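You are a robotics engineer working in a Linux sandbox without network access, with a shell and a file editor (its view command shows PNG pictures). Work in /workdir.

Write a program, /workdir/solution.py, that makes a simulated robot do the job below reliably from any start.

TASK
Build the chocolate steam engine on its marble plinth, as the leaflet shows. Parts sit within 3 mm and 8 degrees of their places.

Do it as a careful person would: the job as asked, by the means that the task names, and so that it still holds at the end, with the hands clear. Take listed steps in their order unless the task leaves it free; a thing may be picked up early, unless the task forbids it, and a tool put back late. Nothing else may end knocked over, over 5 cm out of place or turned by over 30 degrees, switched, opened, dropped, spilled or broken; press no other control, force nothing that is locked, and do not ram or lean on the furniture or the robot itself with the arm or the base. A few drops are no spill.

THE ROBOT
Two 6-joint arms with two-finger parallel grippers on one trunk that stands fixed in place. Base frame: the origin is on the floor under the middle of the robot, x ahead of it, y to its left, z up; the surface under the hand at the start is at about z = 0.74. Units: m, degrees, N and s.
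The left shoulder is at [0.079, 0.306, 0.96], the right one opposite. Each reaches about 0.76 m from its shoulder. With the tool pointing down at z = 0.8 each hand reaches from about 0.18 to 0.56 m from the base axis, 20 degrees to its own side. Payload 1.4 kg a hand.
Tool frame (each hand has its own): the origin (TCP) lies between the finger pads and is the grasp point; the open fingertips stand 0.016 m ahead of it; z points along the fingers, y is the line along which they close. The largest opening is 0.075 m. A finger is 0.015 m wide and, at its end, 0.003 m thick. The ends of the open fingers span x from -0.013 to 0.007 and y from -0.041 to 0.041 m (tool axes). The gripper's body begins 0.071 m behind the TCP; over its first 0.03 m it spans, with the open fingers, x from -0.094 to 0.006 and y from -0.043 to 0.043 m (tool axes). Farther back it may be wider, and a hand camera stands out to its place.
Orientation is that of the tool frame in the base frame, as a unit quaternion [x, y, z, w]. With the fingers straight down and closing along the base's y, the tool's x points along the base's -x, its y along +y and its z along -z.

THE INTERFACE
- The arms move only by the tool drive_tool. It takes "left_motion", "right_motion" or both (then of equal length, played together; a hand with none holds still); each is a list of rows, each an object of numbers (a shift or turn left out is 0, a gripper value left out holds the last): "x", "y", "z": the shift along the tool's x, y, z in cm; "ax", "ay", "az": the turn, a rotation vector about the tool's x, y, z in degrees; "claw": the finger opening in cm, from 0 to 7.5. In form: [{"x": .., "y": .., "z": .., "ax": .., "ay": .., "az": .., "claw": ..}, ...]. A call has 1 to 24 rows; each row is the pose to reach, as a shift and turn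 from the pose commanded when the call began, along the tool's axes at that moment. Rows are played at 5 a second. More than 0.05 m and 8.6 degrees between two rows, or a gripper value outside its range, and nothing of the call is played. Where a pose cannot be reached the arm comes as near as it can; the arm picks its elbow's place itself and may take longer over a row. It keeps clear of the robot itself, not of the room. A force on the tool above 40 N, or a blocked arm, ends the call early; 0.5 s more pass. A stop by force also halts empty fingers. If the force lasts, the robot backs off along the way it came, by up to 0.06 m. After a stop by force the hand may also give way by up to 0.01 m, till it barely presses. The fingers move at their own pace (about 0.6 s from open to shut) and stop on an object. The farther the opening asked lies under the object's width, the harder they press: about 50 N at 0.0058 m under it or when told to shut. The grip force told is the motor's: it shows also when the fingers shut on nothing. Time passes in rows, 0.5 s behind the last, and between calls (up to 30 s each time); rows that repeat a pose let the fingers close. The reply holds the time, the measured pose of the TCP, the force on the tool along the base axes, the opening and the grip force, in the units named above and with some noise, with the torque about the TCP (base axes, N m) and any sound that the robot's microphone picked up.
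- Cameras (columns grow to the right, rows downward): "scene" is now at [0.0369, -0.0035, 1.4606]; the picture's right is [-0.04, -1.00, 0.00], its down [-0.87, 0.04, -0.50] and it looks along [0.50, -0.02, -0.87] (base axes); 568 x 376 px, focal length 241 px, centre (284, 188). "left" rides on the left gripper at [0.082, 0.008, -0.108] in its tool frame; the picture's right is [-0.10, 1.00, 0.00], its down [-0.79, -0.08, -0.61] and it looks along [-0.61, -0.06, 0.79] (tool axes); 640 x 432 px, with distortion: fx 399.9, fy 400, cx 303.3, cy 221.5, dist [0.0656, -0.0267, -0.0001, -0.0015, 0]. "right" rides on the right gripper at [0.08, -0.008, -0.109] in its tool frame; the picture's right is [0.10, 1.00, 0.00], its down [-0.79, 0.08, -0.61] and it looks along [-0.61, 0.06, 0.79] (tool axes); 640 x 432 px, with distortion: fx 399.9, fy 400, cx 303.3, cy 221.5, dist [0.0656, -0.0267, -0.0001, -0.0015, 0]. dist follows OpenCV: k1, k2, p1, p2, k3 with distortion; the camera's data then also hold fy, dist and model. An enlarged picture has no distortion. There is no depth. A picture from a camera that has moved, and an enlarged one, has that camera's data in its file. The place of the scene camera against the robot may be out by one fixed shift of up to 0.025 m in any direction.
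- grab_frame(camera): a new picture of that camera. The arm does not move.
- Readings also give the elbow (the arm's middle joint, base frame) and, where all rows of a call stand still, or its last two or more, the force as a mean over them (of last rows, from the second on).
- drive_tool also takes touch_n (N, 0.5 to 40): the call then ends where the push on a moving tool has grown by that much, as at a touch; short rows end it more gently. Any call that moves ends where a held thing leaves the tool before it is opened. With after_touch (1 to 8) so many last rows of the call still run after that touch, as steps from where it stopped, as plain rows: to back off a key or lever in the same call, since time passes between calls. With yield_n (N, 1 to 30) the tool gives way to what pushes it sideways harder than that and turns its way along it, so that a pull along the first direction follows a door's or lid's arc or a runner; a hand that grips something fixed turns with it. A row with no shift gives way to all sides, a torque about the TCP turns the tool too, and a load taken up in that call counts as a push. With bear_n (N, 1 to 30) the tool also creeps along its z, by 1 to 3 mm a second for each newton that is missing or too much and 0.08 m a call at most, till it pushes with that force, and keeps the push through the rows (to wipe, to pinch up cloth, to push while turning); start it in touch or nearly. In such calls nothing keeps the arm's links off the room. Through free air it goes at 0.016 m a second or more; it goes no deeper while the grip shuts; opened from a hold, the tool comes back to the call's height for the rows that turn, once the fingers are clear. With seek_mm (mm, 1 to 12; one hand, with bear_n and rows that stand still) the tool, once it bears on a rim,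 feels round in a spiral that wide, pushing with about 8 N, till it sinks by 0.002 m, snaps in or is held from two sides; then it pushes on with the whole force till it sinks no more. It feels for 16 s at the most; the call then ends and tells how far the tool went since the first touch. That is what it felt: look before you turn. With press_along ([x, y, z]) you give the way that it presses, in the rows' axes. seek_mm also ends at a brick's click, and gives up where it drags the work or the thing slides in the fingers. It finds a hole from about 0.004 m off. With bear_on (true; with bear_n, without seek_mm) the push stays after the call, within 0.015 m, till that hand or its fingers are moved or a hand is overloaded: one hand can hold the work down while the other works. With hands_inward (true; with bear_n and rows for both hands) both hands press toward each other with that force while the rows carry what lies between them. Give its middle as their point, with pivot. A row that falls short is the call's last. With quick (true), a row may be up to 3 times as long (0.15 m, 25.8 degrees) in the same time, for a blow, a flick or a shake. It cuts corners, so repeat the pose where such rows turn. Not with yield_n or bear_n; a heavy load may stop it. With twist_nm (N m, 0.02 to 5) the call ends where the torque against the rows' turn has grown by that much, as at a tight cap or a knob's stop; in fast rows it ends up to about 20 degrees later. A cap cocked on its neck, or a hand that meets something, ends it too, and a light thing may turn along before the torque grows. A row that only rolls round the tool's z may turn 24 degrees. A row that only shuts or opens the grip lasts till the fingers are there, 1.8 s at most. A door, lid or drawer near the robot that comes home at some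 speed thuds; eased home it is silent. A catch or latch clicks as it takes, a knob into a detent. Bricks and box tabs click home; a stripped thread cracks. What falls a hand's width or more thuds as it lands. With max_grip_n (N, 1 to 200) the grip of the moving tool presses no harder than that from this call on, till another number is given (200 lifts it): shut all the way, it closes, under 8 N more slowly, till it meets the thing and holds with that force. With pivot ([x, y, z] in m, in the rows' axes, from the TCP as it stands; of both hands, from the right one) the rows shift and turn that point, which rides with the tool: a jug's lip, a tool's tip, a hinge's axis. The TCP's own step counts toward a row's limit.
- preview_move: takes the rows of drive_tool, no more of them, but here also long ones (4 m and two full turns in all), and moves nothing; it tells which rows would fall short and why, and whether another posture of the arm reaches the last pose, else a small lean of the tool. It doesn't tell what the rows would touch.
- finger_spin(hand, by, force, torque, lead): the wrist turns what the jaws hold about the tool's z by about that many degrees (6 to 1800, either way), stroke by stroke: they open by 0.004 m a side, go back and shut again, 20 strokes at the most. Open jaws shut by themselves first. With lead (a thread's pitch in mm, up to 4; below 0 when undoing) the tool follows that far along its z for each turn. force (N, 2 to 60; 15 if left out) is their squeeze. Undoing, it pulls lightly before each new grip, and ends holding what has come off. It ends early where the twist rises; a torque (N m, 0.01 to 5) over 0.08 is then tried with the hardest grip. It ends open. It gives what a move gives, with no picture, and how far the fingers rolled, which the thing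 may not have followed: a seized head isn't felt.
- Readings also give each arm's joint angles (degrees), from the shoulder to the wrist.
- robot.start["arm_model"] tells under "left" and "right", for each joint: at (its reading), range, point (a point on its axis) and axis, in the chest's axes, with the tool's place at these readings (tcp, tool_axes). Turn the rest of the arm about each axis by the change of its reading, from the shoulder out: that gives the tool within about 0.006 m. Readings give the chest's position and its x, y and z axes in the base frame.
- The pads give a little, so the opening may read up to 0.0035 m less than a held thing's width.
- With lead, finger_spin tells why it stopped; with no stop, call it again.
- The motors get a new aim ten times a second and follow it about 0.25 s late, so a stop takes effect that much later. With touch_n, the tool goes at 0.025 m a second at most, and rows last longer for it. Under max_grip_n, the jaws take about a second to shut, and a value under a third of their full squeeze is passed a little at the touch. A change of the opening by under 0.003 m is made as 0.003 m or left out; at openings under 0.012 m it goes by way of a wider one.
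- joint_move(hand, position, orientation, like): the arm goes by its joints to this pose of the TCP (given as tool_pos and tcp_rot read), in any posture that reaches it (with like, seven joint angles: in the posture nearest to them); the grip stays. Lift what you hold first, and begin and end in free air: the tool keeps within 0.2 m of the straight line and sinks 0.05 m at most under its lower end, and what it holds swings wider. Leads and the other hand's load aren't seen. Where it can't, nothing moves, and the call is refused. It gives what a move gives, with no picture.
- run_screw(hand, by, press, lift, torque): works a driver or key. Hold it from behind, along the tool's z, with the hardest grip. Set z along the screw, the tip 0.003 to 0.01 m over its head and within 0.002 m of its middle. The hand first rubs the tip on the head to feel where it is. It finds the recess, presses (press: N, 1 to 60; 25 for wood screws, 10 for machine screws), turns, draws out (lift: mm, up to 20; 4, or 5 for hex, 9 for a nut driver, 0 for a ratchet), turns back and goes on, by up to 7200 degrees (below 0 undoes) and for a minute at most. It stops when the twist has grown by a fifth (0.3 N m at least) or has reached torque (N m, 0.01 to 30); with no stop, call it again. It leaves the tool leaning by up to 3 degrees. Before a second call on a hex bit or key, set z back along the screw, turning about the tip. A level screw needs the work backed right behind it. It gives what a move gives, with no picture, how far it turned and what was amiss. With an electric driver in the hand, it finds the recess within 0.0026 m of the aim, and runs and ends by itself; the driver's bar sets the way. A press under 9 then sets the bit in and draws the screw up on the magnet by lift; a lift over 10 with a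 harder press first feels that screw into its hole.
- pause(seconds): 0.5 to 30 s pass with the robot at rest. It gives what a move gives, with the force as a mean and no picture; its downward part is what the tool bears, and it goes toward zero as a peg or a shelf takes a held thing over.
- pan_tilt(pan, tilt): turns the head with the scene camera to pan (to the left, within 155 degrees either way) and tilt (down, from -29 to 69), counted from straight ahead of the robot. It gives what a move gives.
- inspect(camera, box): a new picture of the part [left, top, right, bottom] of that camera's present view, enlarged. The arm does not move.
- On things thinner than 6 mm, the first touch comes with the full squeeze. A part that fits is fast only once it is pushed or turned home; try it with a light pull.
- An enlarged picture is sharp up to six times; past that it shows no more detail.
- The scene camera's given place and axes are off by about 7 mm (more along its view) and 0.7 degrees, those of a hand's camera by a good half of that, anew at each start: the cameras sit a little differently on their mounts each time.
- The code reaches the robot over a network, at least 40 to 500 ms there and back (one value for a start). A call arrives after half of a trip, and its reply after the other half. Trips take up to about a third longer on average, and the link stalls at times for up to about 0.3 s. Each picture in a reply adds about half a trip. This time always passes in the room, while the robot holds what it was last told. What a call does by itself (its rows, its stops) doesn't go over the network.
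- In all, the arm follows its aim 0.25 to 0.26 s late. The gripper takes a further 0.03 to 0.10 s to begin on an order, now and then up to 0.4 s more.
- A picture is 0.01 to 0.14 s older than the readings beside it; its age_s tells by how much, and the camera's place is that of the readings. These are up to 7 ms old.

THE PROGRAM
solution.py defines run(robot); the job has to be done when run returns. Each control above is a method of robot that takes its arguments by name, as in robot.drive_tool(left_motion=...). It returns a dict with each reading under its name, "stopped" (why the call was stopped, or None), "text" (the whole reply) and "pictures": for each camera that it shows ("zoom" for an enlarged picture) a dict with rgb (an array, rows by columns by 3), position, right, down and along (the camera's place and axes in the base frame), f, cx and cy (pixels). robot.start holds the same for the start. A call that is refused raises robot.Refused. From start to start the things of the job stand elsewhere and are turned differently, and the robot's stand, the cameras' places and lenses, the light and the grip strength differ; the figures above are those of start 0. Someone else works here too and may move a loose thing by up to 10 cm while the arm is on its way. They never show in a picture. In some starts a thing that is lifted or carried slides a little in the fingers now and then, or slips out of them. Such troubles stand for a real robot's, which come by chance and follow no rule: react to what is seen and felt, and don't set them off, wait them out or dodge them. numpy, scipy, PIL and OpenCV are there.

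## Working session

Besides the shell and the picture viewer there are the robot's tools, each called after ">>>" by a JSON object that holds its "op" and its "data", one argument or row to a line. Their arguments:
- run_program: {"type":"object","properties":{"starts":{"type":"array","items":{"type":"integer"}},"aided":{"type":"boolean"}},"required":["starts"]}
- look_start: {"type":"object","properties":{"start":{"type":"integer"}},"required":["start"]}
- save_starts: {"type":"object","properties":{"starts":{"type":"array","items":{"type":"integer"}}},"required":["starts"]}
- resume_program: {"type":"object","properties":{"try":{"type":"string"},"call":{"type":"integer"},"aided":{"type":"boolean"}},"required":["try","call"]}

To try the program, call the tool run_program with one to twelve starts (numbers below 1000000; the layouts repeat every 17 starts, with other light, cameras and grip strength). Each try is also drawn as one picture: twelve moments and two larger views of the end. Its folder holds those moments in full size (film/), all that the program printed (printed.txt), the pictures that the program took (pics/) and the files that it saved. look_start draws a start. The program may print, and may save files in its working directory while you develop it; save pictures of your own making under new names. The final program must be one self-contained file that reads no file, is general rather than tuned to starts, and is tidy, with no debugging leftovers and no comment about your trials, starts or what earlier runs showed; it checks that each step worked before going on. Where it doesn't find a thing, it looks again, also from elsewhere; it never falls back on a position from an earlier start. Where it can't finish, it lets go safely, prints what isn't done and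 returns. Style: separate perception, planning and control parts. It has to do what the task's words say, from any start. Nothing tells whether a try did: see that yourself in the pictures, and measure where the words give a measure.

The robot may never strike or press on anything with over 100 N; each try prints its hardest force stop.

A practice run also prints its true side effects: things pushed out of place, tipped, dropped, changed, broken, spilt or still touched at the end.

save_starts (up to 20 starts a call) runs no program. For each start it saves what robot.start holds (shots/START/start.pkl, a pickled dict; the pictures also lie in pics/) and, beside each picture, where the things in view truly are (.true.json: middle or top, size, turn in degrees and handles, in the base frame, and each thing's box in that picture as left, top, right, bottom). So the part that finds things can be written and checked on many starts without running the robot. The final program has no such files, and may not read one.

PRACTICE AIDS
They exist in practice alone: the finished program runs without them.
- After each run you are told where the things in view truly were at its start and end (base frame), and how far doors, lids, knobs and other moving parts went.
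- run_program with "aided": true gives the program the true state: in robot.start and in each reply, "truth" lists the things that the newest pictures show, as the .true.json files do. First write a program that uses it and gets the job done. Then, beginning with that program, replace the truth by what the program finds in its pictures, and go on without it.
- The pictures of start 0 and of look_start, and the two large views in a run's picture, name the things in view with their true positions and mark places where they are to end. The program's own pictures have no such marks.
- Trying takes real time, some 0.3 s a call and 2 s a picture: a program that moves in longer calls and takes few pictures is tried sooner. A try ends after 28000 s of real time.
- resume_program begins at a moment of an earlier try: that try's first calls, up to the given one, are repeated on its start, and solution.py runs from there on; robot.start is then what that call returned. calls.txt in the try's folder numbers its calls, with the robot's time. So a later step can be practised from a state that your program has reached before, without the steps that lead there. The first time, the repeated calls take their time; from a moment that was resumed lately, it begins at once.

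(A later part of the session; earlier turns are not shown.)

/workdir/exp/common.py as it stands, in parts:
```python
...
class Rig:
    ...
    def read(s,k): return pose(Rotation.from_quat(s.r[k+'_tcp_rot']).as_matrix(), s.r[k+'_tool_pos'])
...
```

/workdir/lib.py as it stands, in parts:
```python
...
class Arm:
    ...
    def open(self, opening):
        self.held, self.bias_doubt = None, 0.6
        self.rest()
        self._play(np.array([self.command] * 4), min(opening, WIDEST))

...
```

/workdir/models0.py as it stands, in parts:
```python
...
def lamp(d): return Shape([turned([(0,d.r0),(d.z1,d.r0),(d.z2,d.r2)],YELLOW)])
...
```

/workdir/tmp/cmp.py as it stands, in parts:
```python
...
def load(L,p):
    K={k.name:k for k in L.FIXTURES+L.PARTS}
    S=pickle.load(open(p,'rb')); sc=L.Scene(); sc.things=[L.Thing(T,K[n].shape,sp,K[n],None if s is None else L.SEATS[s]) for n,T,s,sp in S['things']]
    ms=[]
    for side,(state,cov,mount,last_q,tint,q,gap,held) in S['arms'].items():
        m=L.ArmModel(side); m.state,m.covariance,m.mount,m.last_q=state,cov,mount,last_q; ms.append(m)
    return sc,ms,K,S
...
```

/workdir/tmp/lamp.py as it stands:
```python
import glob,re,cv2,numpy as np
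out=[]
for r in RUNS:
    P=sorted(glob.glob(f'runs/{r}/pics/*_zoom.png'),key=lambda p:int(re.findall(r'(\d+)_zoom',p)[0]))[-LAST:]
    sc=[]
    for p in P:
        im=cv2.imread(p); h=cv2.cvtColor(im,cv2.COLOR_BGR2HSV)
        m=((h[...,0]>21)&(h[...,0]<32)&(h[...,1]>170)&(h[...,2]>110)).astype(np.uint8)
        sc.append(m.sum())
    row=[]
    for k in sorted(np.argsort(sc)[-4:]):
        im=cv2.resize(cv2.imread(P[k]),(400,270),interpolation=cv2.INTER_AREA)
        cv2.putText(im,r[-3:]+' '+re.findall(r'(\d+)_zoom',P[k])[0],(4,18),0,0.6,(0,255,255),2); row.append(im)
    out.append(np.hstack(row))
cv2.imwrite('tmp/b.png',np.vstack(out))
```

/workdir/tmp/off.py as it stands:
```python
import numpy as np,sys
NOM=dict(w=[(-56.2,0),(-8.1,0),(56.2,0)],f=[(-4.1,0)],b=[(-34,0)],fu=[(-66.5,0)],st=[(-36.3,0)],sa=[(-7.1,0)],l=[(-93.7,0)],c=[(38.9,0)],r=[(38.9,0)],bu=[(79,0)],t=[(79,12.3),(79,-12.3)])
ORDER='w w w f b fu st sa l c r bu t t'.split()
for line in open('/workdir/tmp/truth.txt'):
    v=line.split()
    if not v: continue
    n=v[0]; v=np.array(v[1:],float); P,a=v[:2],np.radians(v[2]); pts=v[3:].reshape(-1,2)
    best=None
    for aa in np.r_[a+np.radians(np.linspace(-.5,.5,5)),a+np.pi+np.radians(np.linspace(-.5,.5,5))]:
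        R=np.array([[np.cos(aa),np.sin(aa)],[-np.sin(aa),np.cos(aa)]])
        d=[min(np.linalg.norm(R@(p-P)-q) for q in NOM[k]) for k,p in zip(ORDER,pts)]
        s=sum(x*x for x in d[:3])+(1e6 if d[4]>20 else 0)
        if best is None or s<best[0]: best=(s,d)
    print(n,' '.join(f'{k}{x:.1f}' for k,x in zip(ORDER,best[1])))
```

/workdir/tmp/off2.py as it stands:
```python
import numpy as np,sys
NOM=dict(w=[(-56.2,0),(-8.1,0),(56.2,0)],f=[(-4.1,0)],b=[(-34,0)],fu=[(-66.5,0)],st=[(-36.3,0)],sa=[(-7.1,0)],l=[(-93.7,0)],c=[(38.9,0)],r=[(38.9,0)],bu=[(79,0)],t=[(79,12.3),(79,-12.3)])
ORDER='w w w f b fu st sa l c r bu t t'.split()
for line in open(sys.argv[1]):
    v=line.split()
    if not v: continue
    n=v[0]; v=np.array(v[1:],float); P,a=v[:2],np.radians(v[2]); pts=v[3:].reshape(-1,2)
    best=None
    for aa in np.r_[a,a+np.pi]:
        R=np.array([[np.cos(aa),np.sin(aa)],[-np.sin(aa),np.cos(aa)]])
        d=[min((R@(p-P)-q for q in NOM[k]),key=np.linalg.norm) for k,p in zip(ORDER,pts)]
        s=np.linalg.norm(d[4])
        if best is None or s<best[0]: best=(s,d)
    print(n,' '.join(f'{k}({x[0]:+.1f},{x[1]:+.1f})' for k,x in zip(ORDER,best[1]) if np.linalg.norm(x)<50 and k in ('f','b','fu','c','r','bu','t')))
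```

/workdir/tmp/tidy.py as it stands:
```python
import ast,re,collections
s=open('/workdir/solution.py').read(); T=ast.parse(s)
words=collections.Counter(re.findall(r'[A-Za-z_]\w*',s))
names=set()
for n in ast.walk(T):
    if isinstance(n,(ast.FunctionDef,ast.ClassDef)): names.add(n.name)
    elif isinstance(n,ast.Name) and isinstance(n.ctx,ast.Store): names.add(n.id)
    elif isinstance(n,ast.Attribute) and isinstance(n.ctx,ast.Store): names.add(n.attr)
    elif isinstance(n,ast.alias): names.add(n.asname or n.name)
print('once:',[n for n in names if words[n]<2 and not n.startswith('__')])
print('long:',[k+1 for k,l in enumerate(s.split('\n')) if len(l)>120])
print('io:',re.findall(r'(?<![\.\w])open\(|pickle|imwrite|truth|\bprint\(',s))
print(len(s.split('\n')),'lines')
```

>>> {"op": "run_program", "data": {
  "starts": [177,178,179,180,181,182]
}}

```text
start 177: the program ran to its end; ended at 1996 s after 1312 calls; force stops 0; side effects: none; picture: runs/074_start177/film.png
truly, at the start (base frame, m): marble track plinth middle [0.517, 0.033, 0.774], turned -7.0 degrees; chocolate wheelset middle [0.489, 0.54, 0.757], turned -34.0 degrees; chocolate wheelset middle [0.532, 0.151, 0.757], turned -87.0 degrees; chocolate wheelset middle [0.424, 0.432, 0.757], turned -156.0 degrees; chocolate footplate middle [0.392, 0.241, 0.749], turned -121.0 degrees; chocolate boiler middle [0.777, 0.425, 0.773], turned -116.0 degrees; chocolate funnel middle [0.589, -0.346, 0.764], turned -7.0 degrees; steam dome middle [0.654, -0.309, 0.757], turned 105.0 degrees; sand dome middle [0.512, -0.076, 0.748], turned -89.0 degrees; chocolate lamp middle [0.452, -0.104, 0.75], turned 73.0 degrees; chocolate cab middle [0.723, 0.035, 0.768], turned 22.0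 degrees; cab roof middle [0.745, 0.307, 0.755], turned -16.0 degrees; coal bunker middle [0.496, -0.254, 0.758], turned 71.0 degrees; coal truffle middle [0.779, -0.38, 0.752], turned -91.0 degrees; coal truffle middle [0.511, -0.18, 0.758], turned 157.0 degrees; parts board middle [0.641, 0.342, 0.745], turned -91.0 degrees
truly, at the end (base frame, m): marble track plinth middle [0.485, 0.032, 0.774], turned 13.0 degrees; chocolate wheelset middle [0.54, 0.044, 0.782], turned 12.0 degrees; chocolate wheelset middle [0.429, 0.019, 0.782], turned -167.0 degrees; chocolate wheelset middle [0.478, 0.03, 0.782], turned -167.0 degrees; chocolate footplate middle [0.48, 0.031, 0.81], turned 13.0 degrees; chocolate boiler middle [0.451, 0.024, 0.838], turned 13.0 degrees; chocolate funnel middle [0.42, 0.016, 0.876], turned 31.0 degrees; sand dome middle [0.477, 0.03, 0.866], turned -47.0 degrees; chocolate cab middle [0.523, 0.04, 0.838], turned 12.0 degrees; cab roof middle [0.523, 0.04, 0.869], turned -168.0 degrees; coal bunker middle [0.561, 0.049, 0.822], turned -167.0 degrees; coal truffle middle [0.566, 0.036, 0.835], turned -33.0 degrees; coal truffle middle [0.558, 0.06, 0.835], turned 154.0 degrees
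Trouble: the boiler has slipped in the fingers.
Trouble: the grasp was of no use.
The engine is built.

start 178: the program ran to its end; ended at 1535 s after 1131 calls; force stops 0; side effects: none; picture: runs/074_start178/film.png
truly, at the start (base frame, m): marble track plinth middle [0.376, 0.22, 0.774], turned -4.0 degrees; chocolate wheelset middle [0.63, 0.294, 0.757], turned -79.0 degrees; chocolate wheelset middle [0.616, 0.449, 0.763], turned -149.0 degrees; chocolate wheelset middle [0.41, 0.507, 0.757], turned -132.0 degrees; chocolate footplate middle [0.595, 0.638, 0.754], turned 74.0 degrees; chocolate boiler middle [0.712, 0.552, 0.774], turned 70.0 degrees; chocolate funnel middle [0.327, 0.071, 0.758], turned -144.0 degrees; steam dome middle [0.511, 0.044, 0.757], turned -34.0 degrees; sand dome middle [0.661, 0.271, 0.748], turned -131.0 degrees; chocolate lamp middle [0.651, -0.051, 0.756], turned 62.0 degrees; chocolate cab middle [0.578, 0.206, 0.768], turned -74.0 degrees; cab roof middle [0.463, 0.373, 0.749], turned 0.0 degrees; coal bunker middle [0.519, -0.308, 0.752], turned 135.0 degrees; coal truffle middle [0.485, -0.028, 0.758], turned 25.0 degrees; coal truffle middle [0.514, 0.092, 0.758], turned -179.0 degrees; parts board middle [0.592, -0.026, 0.743], turned -92.0 degrees
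truly, at the end (base frame, m): marble track plinth middle [0.376, 0.22, 0.774], turned -4.0 degrees; chocolate wheelset middle [0.431, 0.216, 0.782], turned -4.0 degrees; chocolate wheelset middle [0.368, 0.22, 0.782], turned 175.0 degrees; chocolate wheelset middle [0.32, 0.224, 0.782], turned 175.0 degrees; chocolate footplate middle [0.372, 0.22, 0.81], turned -4.0 degrees; chocolate boiler middle [0.343, 0.223, 0.838], turned -4.0 degrees; chocolate funnel middle [0.311, 0.226, 0.876], turned -117.0 degrees; steam dome middle [0.341, 0.224, 0.869], turned -143.0 degrees; sand dome middle [0.369, 0.222, 0.866], turned 151.0 degrees; chocolate lamp middle [0.283, 0.227, 0.82], turned -92.0 degrees; chocolate cab middle [0.414, 0.217, 0.838], turned -4.0 degrees; cab roof middle [0.414, 0.217, 0.869], turned -5.0 degrees; coal bunker middle [0.454, 0.214, 0.822], turned -5.0 degrees; coal truffle middle [0.451, 0.203, 0.835], turned -94.0 degrees; coal truffle middle [0.455, 0.226, 0.835], turned 91.0 degrees
Trouble: the roof has slipped out of the fingers.
Trouble: the roof has slipped out of the fingers.
The engine is built.

start 179: the program ran to its end; ended at 1514 s after 976 calls; force stops 0; side effects: none; picture: runs/074_start179/film.png
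truly, at the start (base frame, m): marble track plinth middle [0.393, 0.166, 0.774], turned 6.0 degrees; chocolate wheelset middle [0.737, 0.466, 0.757], turned 117.0 degrees; chocolate wheelset middle [0.422, 0.483, 0.763], turned -5.0 degrees; chocolate wheelset middle [0.404, 0.321, 0.76], turned -90.0 degrees; chocolate footplate middle [0.534, 0.437, 0.755], turned -83.0 degrees; chocolate boiler middle [0.581, 0.136, 0.768], turned 93.0 degrees; chocolate funnel middle [0.47, -0.275, 0.764], turned 60.0 degrees; steam dome middle [0.728, -0.137, 0.751], turned 49.0 degrees; sand dome middle [0.372, -0.216, 0.751], turned 23.0 degrees; chocolate lamp middle [0.451, -0.027, 0.75], turned -164.0 degrees; chocolate cab middle [0.472, 0.04, 0.768], turned 39.0 degrees; cab roof middle [0.638, 0.452, 0.755], turned -78.0 degrees; coal bunker middle [0.453, -0.123, 0.758], turned -175.0 degrees; coal truffle middle [0.552, -0.005, 0.752], turned 85.0 degrees; coal truffle middle [0.442, -0.344, 0.758], turned -95.0 degrees; parts board middle [0.505, -0.244, 0.743], turned -91.0 degrees
truly, at the end (base frame, m): marble track plinth middle [0.393, 0.166, 0.774], turned 6.0 degrees; chocolate wheelset middle [0.386, 0.165, 0.782], turned -174.0 degrees; chocolate wheelset middle [0.448, 0.171, 0.782], turned 6.0 degrees; chocolate wheelset middle [0.338, 0.16, 0.782], turned 6.0 degrees; chocolate footplate middle [0.389, 0.166, 0.81], turned 6.0 degrees; chocolate boiler middle [0.359, 0.163, 0.838], turned 7.0 degrees; chocolate funnel middle [0.327, 0.159, 0.876], turned 83.0 degrees; steam dome middle [0.356, 0.163, 0.869], turned 176.0 degrees; sand dome middle [0.386, 0.166, 0.866], turned -56.0 degrees; chocolate lamp middle [0.3, 0.156, 0.82], turned -23.0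 degrees; chocolate cab middle [0.431, 0.17, 0.838], turned -173.0 degrees; cab roof middle [0.431, 0.17, 0.869], turned -173.0 degrees; coal bunker middle [0.471, 0.174, 0.822], turned -174.0 degrees; coal truffle middle [0.472, 0.185, 0.835], turned -45.0 degrees; coal truffle middle [0.473, 0.162, 0.835], turned -163.0 degrees
Trouble: the engine is not where it was.
The engine is built.

start 180: the program ran to its end; ended at 1857 s after 977 calls; force stops 0; side effects: none; picture: runs/074_start180/film.png
truly, at the start (base frame, m): marble track plinth middle [0.482, 0.037, 0.774], turned -93.0 degrees; chocolate wheelset middle [0.37, 0.12, 0.757], turned 48.0 degrees; chocolate wheelset middle [0.519, 0.424, 0.763], turned 0.0 degrees; chocolate wheelset middle [0.28, 0.4, 0.757], turned 148.0 degrees; chocolate footplate middle [0.634, 0.207, 0.755], turned 86.0 degrees; chocolate boiler middle [0.742, 0.397, 0.768], turned -53.0 degrees; chocolate funnel middle [0.476, -0.438, 0.751], turned -167.0 degrees; steam dome middle [0.27, -0.232, 0.751], turned -17.0 degrees; sand dome middle [0.354, -0.159, 0.748], turned 162.0 degrees; chocolate lamp middle [0.638, -0.099, 0.75], turned -14.0 degrees; cab roof middle [0.336, 0.513, 0.749], turned -173.0 degrees; coal bunker middle [0.622, -0.02, 0.752], turned 108.0 degrees; parts board middle [0.52, -0.284, 0.743], turned -88.0 degrees; parts board middle [0.55, 0.323, 0.745], turned -86.0 degrees
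truly, at the end (base frame, m): marble track plinth middle [0.482, 0.037, 0.774], turned -93.0 degrees; chocolate wheelset middle [0.484, 0.093, 0.782], turned 87.0 degrees; chocolate wheelset middle [0.483, 0.044, 0.782], turned 87.0 degrees; chocolate wheelset middle [0.48, -0.02, 0.782], turned -93.0 degrees; chocolate footplate middle [0.482, 0.041, 0.81], turned -92.0 degrees; chocolate boiler middle [0.483, 0.071, 0.838], turned -93.0 degrees; chocolate funnel middle [0.485, 0.103, 0.876], turned -46.0 degrees; steam dome middle [0.483, 0.074, 0.869], turned -170.0 degrees; sand dome middle [0.481, 0.045, 0.866], turned -172.0 degrees; chocolate lamp middle [0.485, 0.13, 0.82], turned 103.0 degrees; chocolate cab middle [0.481, -0.003, 0.838], turned 87.0 degrees; cab roof middle [0.481, -0.002, 0.869], turned 87.0 degrees; coal bunker middle [0.479, -0.043, 0.822], turned 88.0 degrees; coal truffle middle [0.466, -0.041, 0.835], turned 61.0 degrees; coal truffle middle [0.49, -0.04, 0.835], turned 136.0 degrees
The engine is built.

start 181: the program ran to its end; ended at 1609 s after 966 calls; force stops 0; side effects: none; picture: runs/074_start181/film.png
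truly, at the start (base frame, m): marble track plinth middle [0.399, 0.14, 0.774], turned -121.0 degrees; chocolate wheelset middle [0.309, 0.476, 0.757], turned -120.0 degrees; chocolate wheelset middle [0.631, 0.397, 0.763], turned 81.0 degrees; chocolate wheelset middle [0.633, 0.227, 0.757], turned 157.0 degrees; chocolate footplate middle [0.533, 0.436, 0.755], turned -91.0 degrees; chocolate boiler middle [0.688, 0.514, 0.772], turned 157.0 degrees; chocolate funnel middle [0.47, -0.151, 0.764], turned -169.0 degrees; sand dome middle [0.335, -0.13, 0.748], turned -164.0 degrees; chocolate lamp middle [0.345, -0.054, 0.75], turned 158.0 degrees; chocolate cab middle [0.54, -0.129, 0.774], turned -102.0 degrees; cab roof middle [0.708, 0.361, 0.749], turned -166.0 degrees; coal bunker middle [0.406, -0.198, 0.758], turned -88.0 degrees; coal truffle middle [0.382, -0.079, 0.749], turned 83.0 degrees; coal truffle middle [0.585, 0.042, 0.752], turned 55.0 degrees; parts board middle [0.53, -0.145, 0.743], turned -90.0 degrees; parts board middle [0.533, 0.432, 0.745], turned -91.0 degrees
truly, at the end (base frame, m): marble track plinth middle [0.399, 0.14, 0.774], turned -121.0 degrees; chocolate wheelset middle [0.403, 0.147, 0.782], turned -122.0 degrees; chocolate wheelset middle [0.428, 0.188, 0.782], turned 59.0 degrees; chocolate wheelset middle [0.37, 0.092, 0.782], turned -121.0 degrees; chocolate footplate middle [0.401, 0.143, 0.81], turned -122.0 degrees; chocolate boiler middle [0.417, 0.169, 0.838], turned -122.0 degrees; chocolate funnel middle [0.434, 0.195, 0.876], turned -158.0 degrees; steam dome middle [0.418, 0.171, 0.869], turned 64.0 degrees; sand dome middle [0.402, 0.147, 0.866], turned 128.0 degrees; chocolate cab middle [0.378, 0.107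, 0.838], turned -122.0 degrees; cab roof middle [0.378, 0.108, 0.869], turned -122.0 degrees; coal bunker middle [0.358, 0.072, 0.822], turned -122.0 degrees; coal truffle middle [0.348, 0.078, 0.835], turned -46.0 degrees; coal truffle middle [0.369, 0.066, 0.835], turned 143.0 degrees
The engine is built.

start 182: the program ran to its end; ended at 1168 s after 909 calls; force stops 0; side effects: none; picture: runs/074_start182/film.png
truly, at the start (base frame, m): marble track plinth middle [0.355, 0.141, 0.774], turned -96.0 degrees; chocolate wheelset middle [0.466, 0.627, 0.757], turned -146.0 degrees; chocolate wheelset middle [0.632, 0.316, 0.76], turned -151.0 degrees; chocolate wheelset middle [0.393, 0.577, 0.76], turned 94.0 degrees; chocolate footplate middle [0.662, 0.477, 0.755], turned 11.0 degrees; chocolate boiler middle [0.334, 0.351, 0.768], turned -122.0 degrees; chocolate funnel middle [0.525, -0.05, 0.764], turned -123.0 degrees; steam dome middle [0.403, -0.106, 0.757], turned -87.0 degrees; sand dome middle [0.461, -0.031, 0.749], turned 176.0 degrees; chocolate lamp middle [0.506, -0.204, 0.756], turned 0.0 degrees; chocolate cab middle [0.511, 0.092, 0.768], turned 52.0 degrees; cab roof middle [0.608, 0.167, 0.749], turned 112.0 degrees; coal bunker middle [0.522, -0.284, 0.758], turned -89.0 degrees; coal truffle middle [0.353, -0.269, 0.758], turned -37.0 degrees; parts board middle [0.462, -0.185, 0.743], turned -88.0 degrees; parts board middle [0.53, 0.445, 0.745], turned -90.0 degrees
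truly, at the end (base frame, m): marble track plinth middle [0.355, 0.141, 0.774], turned -96.0 degrees; chocolate wheelset middle [0.355, 0.15, 0.782], turned 84.0 degrees; chocolate wheelset middle [0.36, 0.198, 0.782], turned 84.0 degrees; chocolate wheelset middle [0.35, 0.086, 0.782], turned -95.0 degrees; chocolate footplate middle [0.355, 0.146, 0.81], turned -97.0 degrees; chocolate boiler middle [0.359, 0.176, 0.838], turned -97.0 degrees; chocolate funnel middle [0.363, 0.208, 0.876], turned -69.0 degrees; steam dome middle [0.359, 0.178, 0.869], turned 86.0 degrees; sand dome middle [0.355, 0.15, 0.866], turned 128.0 degrees; chocolate cab middle [0.351, 0.103, 0.838], turned -97.0 degrees; cab roof middle [0.351, 0.103, 0.869], turned 83.0 degrees; coal bunker middle [0.346, 0.064, 0.822], turned -97.0 degrees; coal truffle middle [0.335, 0.066, 0.835], turned -51.0 degrees; coal truffle middle [0.359, 0.061, 0.835], turned -89.0 degrees
The engine is built.
```

```bash
cd /workdir && cat > tmp/truth.txt <<'E'
177 485 32 13 540 44 429 19 478 30 480 31 451 24 420 16 0 0 477 30 0 0 523 40 523 40 561 49 566 36 558 60
178 376 220 -4 431 216 368 220 320 224 372 220 343 223 311 226 341 224 369 222 283 227 414 217 414 217 454 214 451 203 455 226
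179 393 166 6 386 165 448 171 338 160 389 166 359 163 327 159 356 163 386 166 300 156 431 170 431 170 471 174 472 185 473 162
180 482 37 -93 484 93 483 44 480 -20 482 41 483 71 485 103 483 74 481 45 485 130 481 -3 481 -2 479 -43 466 -41 490 -40
181 399 140 -121 403 147 428 188 370 92 401 143 417 169 434 195 418 171 402 147 0 0 378 107 378 108 358 72 348 78 369 66
182 355 141 -96 355 150 360 198 350 86 355 146 359 176 363 208 359 178 355 150 0 0 351 103 351 103 346 64 335 66 359 61
E
cp tmp/truth.txt tmp/truth_074.txt; python3 tmp/off.py; python3 tmp/off2.py tmp/truth.txt; python3 -c "RUNS=['074_start177','074_start181','074_start182']; LAST=24; exec(open('tmp/lamp.py').read())"
```

```text
177 w0.4 w1.3 w0.9 f1.0 b1.0 fu1.3 st450.2 sa1.2 l393.8 c0.6 r0.6 bu1.1 t1.9 t2.0
178 w1.1 w0.6 w0.1 f0.3 b1.1 fu1.9 st1.9 sa1.5 l0.7 c0.9 r0.9 bu0.9 t3.1 t1.0
179 w1.1 w1.1 w1.0 f0.4 b0.4 fu0.4 st1.1 sa0.7 l0.7 c0.7 r0.7 bu0.6 t2.0 t0.4
180 w0.5 w1.3 w1.0 f0.2 b0.5 fu0.4 st0.9 sa1.6 l1.2 c1.3 r0.7 bu1.2 t0.5 t2.6
181 w0.2 w0.2 w0.2 f0.5 b0.5 fu2.1 st0.3 sa1.1 l498.6 c1.0 r1.7 bu0.4 t0.7 t0.2
182 w1.2 w1.1 w1.0 f1.0 b1.4 fu1.8 st1.0 sa2.0 l432.9 c0.8 r0.8 bu2.2 t2.5 t0.7
177 f(-1.0,+0.2) b(-0.9,-0.1) fu(-0.4,-1.0) c(-0.1,-0.8) r(-0.1,-0.8) bu(-1.1,-0.5) t(+0.8,-2.0) t(-1.6,-1.4)
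178 f(+0.1,-0.3) b(+0.9,+0.7) fu(+1.2,+1.5) c(-0.8,-0.3) r(-0.8,-0.3) bu(-0.8,-0.5) t(-3.0,+0.6) t(-0.6,-0.8)
179 f(+0.1,+0.4) b(-0.1,+0.6) fu(+0.1,-0.1) c(-0.7,+0.0) r(-0.7,+0.0) bu(-0.6,-0.2) t(+1.6,-1.7) t(+0.1,-0.0)
180 f(+0.1,-0.2) b(-0.0,-0.8) fu(+0.4,-0.5) c(+1.1,+1.1) r(+0.1,+1.0) bu(+1.0,+1.2) t(-0.3,+0.4) t(-2.5,-0.3)
181 f(+0.5,+0.2) b(-0.1,+0.5) fu(+1.3,+1.7) c(+0.2,-1.0) r(-0.7,-1.5) bu(+0.4,-0.1) t(+0.4,+0.5) t(-0.1,+0.1)
182 f(-0.9,-0.5) b(-1.2,+0.3) fu(-1.0,+1.0) c(-0.7,-0.0) r(-0.7,-0.0) bu(-1.5,-0.9) t(-2.3,+0.2) t(+0.1,+0.0)
```

View /workdir/tmp/b.png

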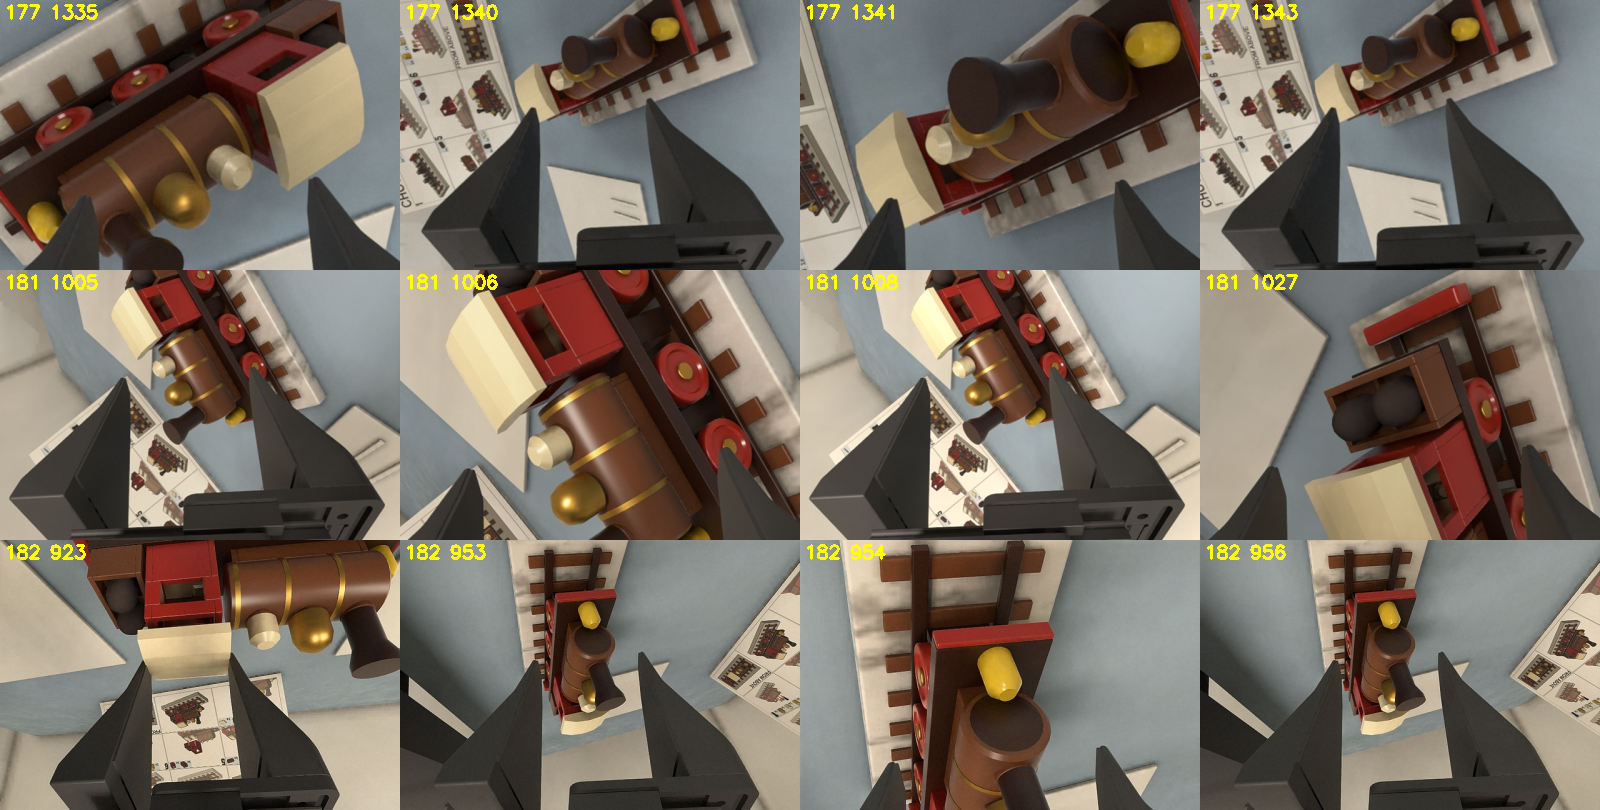

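```bash
cd /workdir && cat tmp/truth_071.txt tmp/truth_074.txt > tmp/truth_all.txt && cat >> tmp/truth_all.txt <<'E'
123 620 75 66 642 127 599 24 617 68 618 71 606 43 593 14 605 41 0 0 0 0 636 109 636 109 651 146 640 150 661 142
143 482 32 14 536 45 429 18 475 30 478 31 450 25 419 17 448 25 476 31 392 10 520 42 520 42 559 50 561 39 556 62
E
cat > tmp/v.py <<'E'
import numpy as np,collections
NOM=dict(w=[(-56.2,0),(-8.1,0),(56.2,0)],f=[(-4.1,0)],b=[(-34,0)],fu=[(-66.5,0)],st=[(-36.3,0)],sa=[(-7.1,0)],l=[(-93.7,0)],c=[(38.9,0)],r=[(38.9,0)],bu=[(79,0)],t=[(79,12.3),(79,-12.3)])
ORDER='w w w f b fu st sa l c r bu t t'.split(); D=collections.defaultdict(list)
for line in open('tmp/truth_all.txt'):
    v=np.array(line.split()[1:],float); P,a=v[:2],np.radians(v[2]); pts=v[3:].reshape(-1,2)
    for aa in (a,a+np.pi):
        R=np.array([[np.cos(aa),np.sin(aa)],[-np.sin(aa),np.cos(aa)]])
        if (R@(pts[4]-P))[0]<0:
            for k,p in zip(ORDER,pts):
                q=min(NOM[k],key=lambda q:np.linalg.norm(R@(p-P)-q))
                if p[0]: D[k,q].append(R@(p-P)-q)
for (k,q),d in sorted(D.items(),key=lambda x:x[0][1]): d=np.array(d); print(k,q,len(d),d.mean(0).round(2),d.std(0).round(2))
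E
python3 tmp/v.py; python3 - <<'E'
import json,glob
f=sorted(glob.glob('/workdir/shots/*/pics/*scene*.true.json'))[0]
t=json.load(open(f)); t=t['things'] if isinstance(t,dict) else t
for x in t: print(x['name'],x.get('size'))
E
grep -n "def plinth_shape" -A14 src/40_catalogue.py
```

```text
l (-93.7, 0) 8 [ 0.6  -0.43] [0.5  0.87]
fu (-66.5, 0) 14 [0.41 0.19] [0.9  1.08]
w (-56.2, 0) 13 [ 0.17 -0.35] [0.78 0.65]
st (-36.3, 0) 13 [0.05 0.51] [0.93 0.86]
b (-34, 0) 14 [-0.15  0.11] [0.86 0.62]
w (-8.1, 0) 15 [ 0.3  -0.22] [0.48 0.42]
sa (-7.1, 0) 12 [-0.17  0.04] [1.05 0.8 ]
f (-4.1, 0) 14 [-0.03  0.15] [0.62 0.39]
c (38.9, 0) 14 [-0.3  -0.05] [0.89 0.68]
r (38.9, 0) 14 [-0.41 -0.33] [0.91 0.77]
w (56.2, 0) 14 [-0.26 -0.06] [0.69 0.61]
t (79, -12.3) 14 [-0.85  0.42] [1.13 1.07]
bu (79, 0) 14 [-0.46 -0.06] [0.86 0.83]
t (79, 12.3) 14 [-0.88 -0.13] [1.2  1.01]
marble track plinth [0.25, 0.11, 0.069]
chocolate wheelset [0.034, 0.051, 0.034]
chocolate wheelset [0.034, 0.051, 0.034]
chocolate wheelset [0.034, 0.051, 0.034]
chocolate footplate [0.202, 0.054, 0.018]
chocolate boiler [0.092, 0.042, 0.057]
steam dome [0.023, 0.023, 0.022]
chocolate lamp [0.016, 0.016, 0.021]
chocolate cab [0.042, 0.048, 0.056]
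cab roof [0.048, 0.054, 0.018]
coal bunker [0.032, 0.053, 0.024]
coal truffle [0.02, 0.02, 0.024]
coal truffle [0.02, 0.02, 0.024]
parts board [0.27, 0.25, 0.01]
parts board [0.27, 0.25, 0.006]
26:def plinth_shape():
27-    pieces = [block(span(0, 250), span(0, 109.8), (0, 17.8), WHITE),
28-              block((108.8, 118.1), span(0, 59.3), (26, 40), RED)]
29-    pieces += [block(span(30.17 * (k - 3.5), 11.4), span(0, 80), (17.8, 20.8), MILK) for k in range(8)]
30-    pieces += [block(span(0, 236.2), span(22.6 * s, 7.4), (20.8, 24.9), DARK) for s in BOTH]
31-    for x in (slot + 8.4 * s for slot in AXLES for s in BOTH):
32-        outline = [(17.8, x - 3.15), (43.2, x - 3.15), (46.9, x), (43.2, x + 3.15), (17.8, x + 3.15)]
33-        pieces.append(prism(outline, span(0, 34.5), 1, DARK))
34-    for x in PILLARS:
35-        pieces += [block(span(x, 15.7), span(0, 27.7), (17.8, 61), DARK), peg(x, 61, 69, 4.3)]
36-    return Shape(pieces)
37-
38-
39-def wheelset_shape():
40-    pieces = [turned([(-18.8, 4.3), (18.8, 4.3)], DARK, axis=1, n=16)]
```

>>> {"op": "run_program", "data": {
  "starts": [183,184,185,186,187,188]
}}

```text
start 183: the program ran to its end; ended at 1454 s after 1063 calls; force stops 0; side effects: none; picture: runs/075_start183/film.png
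truly, at the start (base frame, m): marble track plinth middle [0.382, 0.053, 0.774], turned -4.0 degrees; chocolate wheelset middle [0.362, 0.506, 0.757], turned 59.0 degrees; chocolate wheelset middle [0.521, 0.217, 0.76], turned -29.0 degrees; chocolate wheelset middle [0.721, 0.374, 0.757], turned -65.0 degrees; chocolate footplate middle [0.295, 0.272, 0.749], turned 80.0 degrees; chocolate boiler middle [0.536, 0.395, 0.774], turned -21.0 degrees; chocolate funnel middle [0.509, -0.272, 0.764], turned 129.0 degrees; steam dome middle [0.646, 0.047, 0.751], turned -159.0 degrees; sand dome middle [0.493, -0.38, 0.754], turned -51.0 degrees; chocolate lamp middle [0.473, -0.165, 0.756], turned -4.0 degrees; chocolate cab middle [0.398, -0.323, 0.774], turned -44.0 degrees; cab roof middle [0.61, 0.133, 0.749], turned -71.0 degrees; coal bunker middle [0.65, -0.415, 0.755], turned -31.0 degrees; coal truffle middle [0.428, -0.374, 0.758], turned 143.0 degrees; coal truffle middle [0.72, -0.191, 0.752], turned -31.0 degrees; parts board middle [0.5, -0.288, 0.743], turned -76.0 degrees
truly, at the end (base frame, m): marble track plinth middle [0.382, 0.053, 0.774], turned -4.0 degrees; chocolate wheelset middle [0.375, 0.053, 0.782], turned -4.0 degrees; chocolate wheelset middle [0.438, 0.048, 0.782], turned -4.0 degrees; chocolate wheelset middle [0.327, 0.056, 0.782], turned 176.0 degrees; chocolate footplate middle [0.378, 0.053, 0.81], turned -3.0 degrees; chocolate boiler middle [0.348, 0.055, 0.838], turned -3.0 degrees; chocolate funnel middle [0.316, 0.057, 0.876], turned -174.0 degrees; steam dome middle [0.346, 0.056, 0.869], turned 109.0 degrees; sand dome middle [0.374, 0.054, 0.866], turned 141.0 degrees; chocolate lamp middle [0.289, 0.058, 0.82], turned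 112.0 degrees; chocolate cab middle [0.421, 0.05, 0.838], turned -4.0 degrees; cab roof middle [0.421, 0.049, 0.869], turned -4.0 degrees; coal bunker middle [0.46, 0.048, 0.822], turned -4.0 degrees; coal truffle middle [0.46, 0.036, 0.835], turned 5.0 degrees; coal truffle middle [0.462, 0.059, 0.835], turned -5.0 degrees
The engine is built.

start 184: the program ran to its end; ended at 1447 s after 961 calls; force stops 0; side effects: none; picture: runs/075_start184/film.png
truly, at the start (base frame, m): marble track plinth middle [0.49, 0.15, 0.774], turned -90.0 degrees; chocolate wheelset middle [0.289, 0.426, 0.757], turned 137.0 degrees; chocolate wheelset middle [0.64, 0.168, 0.757], turned -150.0 degrees; chocolate wheelset middle [0.37, 0.101, 0.757], turned -87.0 degrees; chocolate footplate middle [0.527, 0.435, 0.755], turned -89.0 degrees; chocolate boiler middle [0.464, 0.623, 0.768], turned -159.0 degrees; chocolate funnel middle [0.574, 0.007, 0.758], turned 88.0 degrees; steam dome middle [0.403, 0.196, 0.751], turned 133.0 degrees; sand dome middle [0.387, -0.225, 0.748], turned -16.0 degrees; chocolate cab middle [0.471, -0.269, 0.774], turned -11.0 degrees; cab roof middle [0.75, 0.398, 0.749], turned 84.0 degrees; coal bunker middle [0.466, -0.031, 0.758], turned 126.0 degrees; coal truffle middle [0.302, -0.047, 0.752], turned 100.0 degrees; coal truffle middle [0.426, -0.173, 0.758], turned 98.0 degrees; parts board middle [0.545, -0.147, 0.743], turned -88.0 degrees; parts board middle [0.528, 0.431, 0.745], turned -89.0 degrees
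truly, at the end (base frame, m): marble track plinth middle [0.49, 0.15, 0.774], turned -90.0 degrees; chocolate wheelset middle [0.49, 0.093, 0.782], turned 90.0 degrees; chocolate wheelset middle [0.491, 0.207, 0.782], turned 90.0 degrees; chocolate wheelset middle [0.489, 0.159, 0.782], turned 90.0 degrees; chocolate footplate middle [0.49, 0.155, 0.81], turned -90.0 degrees; chocolate boiler middle [0.489, 0.185, 0.838], turned -90.0 degrees; chocolate funnel middle [0.489, 0.217, 0.876], turned 89.0 degrees; steam dome middle [0.489, 0.187, 0.869], turned 133.0 degrees; sand dome middle [0.489, 0.159, 0.866], turned 43.0 degrees; chocolate cab middle [0.491, 0.112, 0.838], turned 91.0 degrees; cab roof middle [0.491, 0.112, 0.869], turned 91.0 degrees; coal bunker middle [0.49, 0.072, 0.822], turned 90.0 degrees; coal truffle middle [0.477, 0.071, 0.835], turned 85.0 degrees; coal truffle middle [0.502, 0.072, 0.835], turned 155.0 degrees
Trouble: the wheelset has slipped out of the fingers.
The engine is built.

start 185: the program ran to its end; ended at 1581 s after 1047 calls; force stops 0; side effects: none; picture: runs/075_start185/film.png
truly, at the start (base frame, m): marble track plinth middle [0.534, -0.046, 0.774], turned -94.0 degrees; chocolate wheelset middle [0.295, 0.271, 0.757], turned -57.0 degrees; chocolate wheelset middle [0.334, -0.004, 0.757], turned -12.0 degrees; chocolate wheelset middle [0.511, 0.433, 0.757], turned 71.0 degrees; chocolate footplate middle [0.543, 0.263, 0.755], turned -89.0 degrees; chocolate boiler middle [0.64, -0.024, 0.768], turned -84.0 degrees; chocolate funnel middle [0.37, -0.354, 0.758], turned 1.0 degrees; steam dome middle [0.672, -0.198, 0.754], turned -142.0 degrees; sand dome middle [0.646,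 -0.15, 0.748], turned -72.0 degrees; chocolate cab middle [0.488, -0.29, 0.774], turned -94.0 degrees; cab roof middle [0.345, 0.14, 0.749], turned -41.0 degrees; coal bunker middle [0.479, -0.492, 0.756], turned -154.0 degrees; coal truffle middle [0.451, -0.23, 0.758], turned -166.0 degrees; parts board middle [0.561, -0.343, 0.743], turned -90.0 degrees; parts board middle [0.543, 0.259, 0.745], turned -89.0 degrees
truly, at the end (base frame, m): marble track plinth middle [0.534, -0.046, 0.774], turned -94.0 degrees; chocolate wheelset middle [0.537, 0.01, 0.782], turned 86.0 degrees; chocolate wheelset middle [0.53, -0.101, 0.782], turned 86.0 degrees; chocolate wheelset middle [0.534, -0.037, 0.782], turned 86.0 degrees; chocolate footplate middle [0.534, -0.042, 0.81], turned -95.0 degrees; chocolate boiler middle [0.537, -0.012, 0.838], turned -95.0 degrees; chocolate funnel middle [0.54, 0.021, 0.876], turned 41.0 degrees; steam dome middle [0.537, -0.009, 0.869], turned -99.0 degrees; sand dome middle [0.535, -0.038, 0.866], turned -53.0 degrees; chocolate cab middle [0.531, -0.086, 0.838], turned -95.0 degrees; cab roof middle [0.531, -0.086, 0.869], turned -95.0 degrees; coal bunker middle [0.528, -0.124, 0.822], turned -95.0 degrees; coal truffle middle [0.538, -0.127, 0.835], turned -125.0 degrees; coal truffle middle [0.515, -0.122, 0.835], turned 115.0 degrees
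The engine is built.

start 186: the program ran to its end; ended at 2230 s after 1177 calls; force stops 0; side effects: none; picture: runs/075_start186/film.png
truly, at the start (base frame, m): marble track plinth middle [0.54, 0.028, 0.774], turned 175.0 degrees; chocolate wheelset middle [0.592, 0.103, 0.757], turned 68.0 degrees; chocolate wheelset middle [0.34, 0.289, 0.757], turned -155.0 degrees; chocolate wheelset middle [0.387, 0.392, 0.757], turned -94.0 degrees; chocolate footplate middle [0.572, 0.361, 0.755], turned 86.0 degrees; chocolate boiler middle [0.714, 0.345, 0.773], turned 166.0 degrees; chocolate funnel middle [0.708, -0.287, 0.751], turned 103.0 degrees; steam dome middle [0.742, -0.31, 0.751], turned 152.0 degrees; sand dome middle [0.557, -0.459, 0.748], turned 11.0 degrees; chocolate lamp middle [0.348, -0.295, 0.75], turned 129.0 degrees; chocolate cab middle [0.433, -0.41, 0.773], turned -57.0 degrees; cab roof middle [0.792, 0.232, 0.749], turned 16.0 degrees; coal bunker middle [0.553, -0.383, 0.758], turned -69.0 degrees; coal truffle middle [0.549, -0.238, 0.758], turned -30.0 degrees; coal truffle middle [0.432, -0.099, 0.752], turned -75.0 degrees; parts board middle [0.576, 0.284, 0.745], turned -87.0 degrees
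truly, at the end (base frame, m): marble track plinth middle [0.516, 0.055, 0.774], turned 151.0 degrees; chocolate wheelset middle [0.565, 0.028, 0.782], turned -29.0 degrees; chocolate wheelset middle [0.467, 0.082, 0.782], turned 151.0 degrees; chocolate wheelset middle [0.524, 0.052, 0.782], turned 151.0 degrees; chocolate footplate middle [0.519, 0.053, 0.81], turned 150.0 degrees; chocolate boiler middle [0.546, 0.038, 0.838], turned 150.0 degrees; chocolate funnel middle [0.574, 0.022, 0.876], turned -165.0 degrees; steam dome middle [0.547, 0.037, 0.869], turned 138.0 degrees; sand dome middle [0.522, 0.052, 0.866], turned 102.0 degrees; chocolate cab middle [0.482, 0.074, 0.838], turned -30.0 degrees; cab roof middle [0.482, 0.073, 0.869], turned -30.0 degrees; coal bunker middle [0.448, 0.094, 0.822], turned -30.0 degrees; coal truffle middle [0.443, 0.083, 0.835], turned 30.0 degrees; coal truffle middle [0.453, 0.104, 0.835], turned -46.0 degrees
The engine is built.

start 187: the program ran to its end; ended at 1408 s after 1044 calls; force stops 0; side effects: none; picture: runs/075_start187/film.png
truly, at the start (base frame, m): marble track plinth middle [0.492, -0.061, 0.774], turned -99.0 degrees; chocolate wheelset middle [0.56, 0.29, 0.763], turned -113.0 degrees; chocolate wheelset middle [0.287, 0.057, 0.757], turned -167.0 degrees; chocolate wheelset middle [0.332, 0.334, 0.757], turned -22.0 degrees; chocolate footplate middle [0.678, 0.377, 0.755], turned -7.0 degrees; chocolate boiler middle [0.669, 0.073, 0.768], turned 153.0 degrees; chocolate funnel middle [0.646, -0.517, 0.758], turned -164.0 degrees; steam dome middle [0.605, -0.163, 0.751], turned 129.0 degrees; sand dome middle [0.703, -0.018, 0.748], turned -11.0 degrees;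 chocolate lamp middle [0.379, -0.262, 0.75], turned 96.0 degrees; chocolate cab middle [0.572, -0.379, 0.774], turned 86.0 degrees; cab roof middle [0.675, 0.283, 0.755], turned 143.0 degrees; coal bunker middle [0.513, -0.453, 0.758], turned -93.0 degrees; coal truffle middle [0.346, -0.347, 0.752], turned 6.0 degrees; coal truffle middle [0.464, -0.35, 0.758], turned -68.0 degrees; parts board middle [0.578, 0.271, 0.745], turned -88.0 degrees
truly, at the end (base frame, m): marble track plinth middle [0.492, -0.061, 0.774], turned -99.0 degrees; chocolate wheelset middle [0.501, -0.007, 0.782], turned -99.0 degrees; chocolate wheelset middle [0.483, -0.116, 0.782], turned -99.0 degrees; chocolate wheelset middle [0.493, -0.053, 0.782], turned 81.0 degrees; chocolate footplate middle [0.493, -0.057, 0.81], turned -99.0 degrees; chocolate boiler middle [0.498, -0.027, 0.838], turned -99.0 degrees; chocolate funnel middle [0.504, 0.005, 0.876], turned -144.0 degrees; steam dome middle [0.499, -0.024, 0.869], turned 148.0 degrees; sand dome middle [0.494, -0.054, 0.866], turned 122.0 degrees; chocolate lamp middle [0.507, 0.031, 0.82], turned 159.0 degrees; chocolate cab middle [0.485, -0.1, 0.838], turned -100.0 degrees; cab roof middle [0.485, -0.099, 0.869], turned 80.0 degrees; coal bunker middle [0.479, -0.139, 0.822], turned 81.0 degrees; coal truffle middle [0.491, -0.141, 0.835], turned -47.0 degrees; coal truffle middle [0.467, -0.136, 0.835], turned -31.0 degrees
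The engine is built.

start 188: the program ran to its end; ended at 1095 s after 852 calls; force stops 0; side effects: none; picture: runs/075_start188/film.png
truly, at the start (base frame, m): marble track plinth middle [0.356, 0.115, 0.774], turned -1.0 degrees; chocolate wheelset middle [0.293, 0.236, 0.757], turned -53.0 degrees; chocolate wheelset middle [0.375, 0.222, 0.757], turned 154.0 degrees; chocolate wheelset middle [0.333, 0.342, 0.757], turned -168.0 degrees; chocolate footplate middle [0.521, 0.305, 0.755], turned 84.0 degrees; chocolate boiler middle [0.754, 0.358, 0.768], turned 57.0 degrees; chocolate funnel middle [0.657, -0.43, 0.758], turned -17.0 degrees; steam dome middle [0.719, -0.282, 0.751], turned 16.0 degrees; sand dome middle [0.611, -0.151, 0.754], turned -103.0 degrees; chocolate lamp middle [0.314, -0.147, 0.75], turned 13.0 degrees; chocolate cab middle [0.622, 0.036, 0.768], turned 172.0 degrees; cab roof middle [0.548, 0.478, 0.755], turned -106.0 degrees; coal bunker middle [0.402, -0.166, 0.756], turned -61.0 degrees; coal truffle middle [0.535, 0.114, 0.752], turned 116.0 degrees; coal truffle middle [0.36, -0.078, 0.752], turned -12.0 degrees; parts board middle [0.54, -0.231, 0.743], turned -92.0 degrees
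truly, at the end (base frame, m): marble track plinth middle [0.356, 0.115, 0.774], turned -1.0 degrees; chocolate wheelset middle [0.301, 0.116, 0.782], turned -1.0 degrees; chocolate wheelset middle [0.412, 0.113, 0.782], turned -1.0 degrees; chocolate wheelset middle [0.348, 0.114, 0.782], turned 179.0 degrees; chocolate footplate middle [0.353, 0.115, 0.81], turned -1.0 degrees; chocolate boiler middle [0.323, 0.116, 0.838], turned -1.0 degrees; chocolate funnel middle [0.292, 0.116, 0.876], turned 57.0 degrees; steam dome middle [0.321, 0.116, 0.869], turned 149.0 degrees; sand dome middle [0.35, 0.115, 0.866], turned -58.0 degrees; chocolate lamp middle [0.263, 0.117, 0.82], turned -151.0 degrees; chocolate cab middle [0.396, 0.115, 0.838], turned -180.0 degrees; cab roof middle [0.395, 0.115, 0.869], turned -180.0 degrees; coal bunker middle [0.436, 0.115, 0.822], turned 0.0 degrees; coal truffle middle [0.434, 0.102, 0.835], turned -3.0 degrees; coal truffle middle [0.435, 0.126, 0.835], turned 32.0 degrees
The engine is built.
```

```bash
cd /workdir && cat > tmp/truth.txt <<'E'
183 382 53 -4 375 53 438 48 327 56 378 53 348 55 316 57 346 56 374 54 289 58 421 50 421 49 460 48 460 36 462 59
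184 490 150 -90 490 93 491 207 489 159 490 155 489 185 489 217 489 187 489 159 0 0 491 112 491 112 490 72 477 71 502 72
185 534 -46 -94 537 10 530 -101 534 -37 534 -42 537 -12 540 21 537 -9 535 -38 0 0 531 -86 531 -86 528 -124 538 -127 515 -122
186 516 55 151 565 28 467 82 524 52 519 53 546 38 574 22 547 37 522 52 0 0 482 74 482 73 448 94 443 83 453 104
187 492 -61 -99 501 -7 483 -116 493 -53 493 -57 498 -27 504 5 499 -24 494 -54 507 31 485 -100 485 -99 479 -139 491 -141 467 -136
188 356 115 -1 301 116 412 113 348 114 353 115 323 116 292 116 321 116 350 115 263 117 396 115 395 115 436 115 434 102 435 126
E
cp tmp/truth.txt tmp/truth_075.txt; python3 tmp/off.py; python3 tmp/off2.py tmp/truth.txt; python3 -c "RUNS=['075_start184','075_start185','075_start186']; LAST=24; exec(open('tmp/lamp.py').read())"; cmp solution.py old/final_074.py && cmp solution.py runs/075_start188/solution.py && cmp solution.py runs/074_start177/solution.py && echo same; cat runs/07[45]*/printed.txt | sort | uniq -c; python3 -c "exec(open('tmp/tidy.py').read())"; grep -n "^import\|^from" solution.py; grep -n -i "truth\|pickle\|debug\|start [0-9]\|trial" solution.py
```

```text
183 w1.2 w1.1 w1.4 f0.3 b0.4 fu0.7 st0.5 sa1.0 l1.6 c0.3 r1.3 bu1.0 t0.8 t0.8
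184 w0.9 w1.0 w1.4 f0.9 b1.6 fu1.7 st1.5 sa2.2 l548.0 c1.6 r1.6 bu1.2 t0.1 t1.2
185 w0.4 w1.2 w1.0 f0.3 b0.9 fu2.0 st1.1 sa1.1 l541.8 c1.3 r1.3 bu1.5 t3.7 t2.8
186 w0.3 w0.3 w1.3 f0.6 b0.7 fu1.1 st1.0 sa0.5 l598.2 c0.3 r0.7 bu1.6 t2.3 t0.4
187 w1.5 w0.5 w0.3 f0.3 b0.7 fu1.4 st1.7 sa0.9 l0.5 c1.0 r0.8 bu0.3 t0.4 t1.0
188 w1.3 w0.6 w1.2 f1.1 b1.0 fu2.6 st1.3 sa1.1 l0.8 c1.5 r1.0 bu2.3 t1.5 t0.8
183 f(+0.1,-0.3) b(-0.1,-0.4) fu(+0.4,-0.6) c(+0.2,-0.3) r(+0.3,-1.3) bu(-0.8,+0.5) t(-0.0,+0.8) t(+0.4,-0.7)
184 f(-0.9,+0.0) b(-1.0,-1.0) fu(-0.5,-1.0) c(-0.9,+1.0) r(-0.9,+1.0) bu(-1.0,-0.0) t(+0.0,-0.7) t(-1.0,-0.3)
185 f(+0.1,-0.3) b(-0.1,+0.6) fu(-0.8,+1.3) c(+1.2,-0.2) r(+1.2,-0.2) bu(-0.8,-0.5) t(+1.5,-2.7) t(-1.9,-1.4)
186 f(+0.5,+0.3) b(-0.5,+0.3) fu(-0.2,+0.7) c(+0.0,-0.1) r(-0.4,+0.7) bu(-0.6,-1.1) t(-1.6,-1.4) t(-0.1,-0.0)
187 f(-0.0,+0.4) b(-0.5,+0.6) fu(-0.6,+1.5) c(+0.7,-0.8) r(-0.3,-1.0) bu(+0.1,-0.6) t(+0.2,-0.8) t(-1.0,-0.7)
188 f(+1.1,-0.1) b(+1.0,+0.4) fu(+2.5,-0.1) c(+1.1,+0.7) r(+0.1,+0.7) bu(+1.0,+1.4) t(-0.8,+0.7) t(-0.2,+0.1)
same
     12 The engine is built.
      1 Trouble: the boiler has slipped in the fingers.
      1 Trouble: the engine is not where it was.
      1 Trouble: the grasp was of no use.
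      2 Trouble: the roof has slipped out of the fingers.
      1 Trouble: the wheelset has slipped out of the fingers.
once: []
long: []
io: ['open(', 'print(', 'print(', 'print(']
3194 lines
7:import contextlib
8:import functools
9:import itertools
10:from dataclasses import dataclass, field, replace
12:import cv2
13:import numpy as np
14:from scipy.optimize import least_squares, linprog
15:from scipy.spatial.transform import Rotation
```

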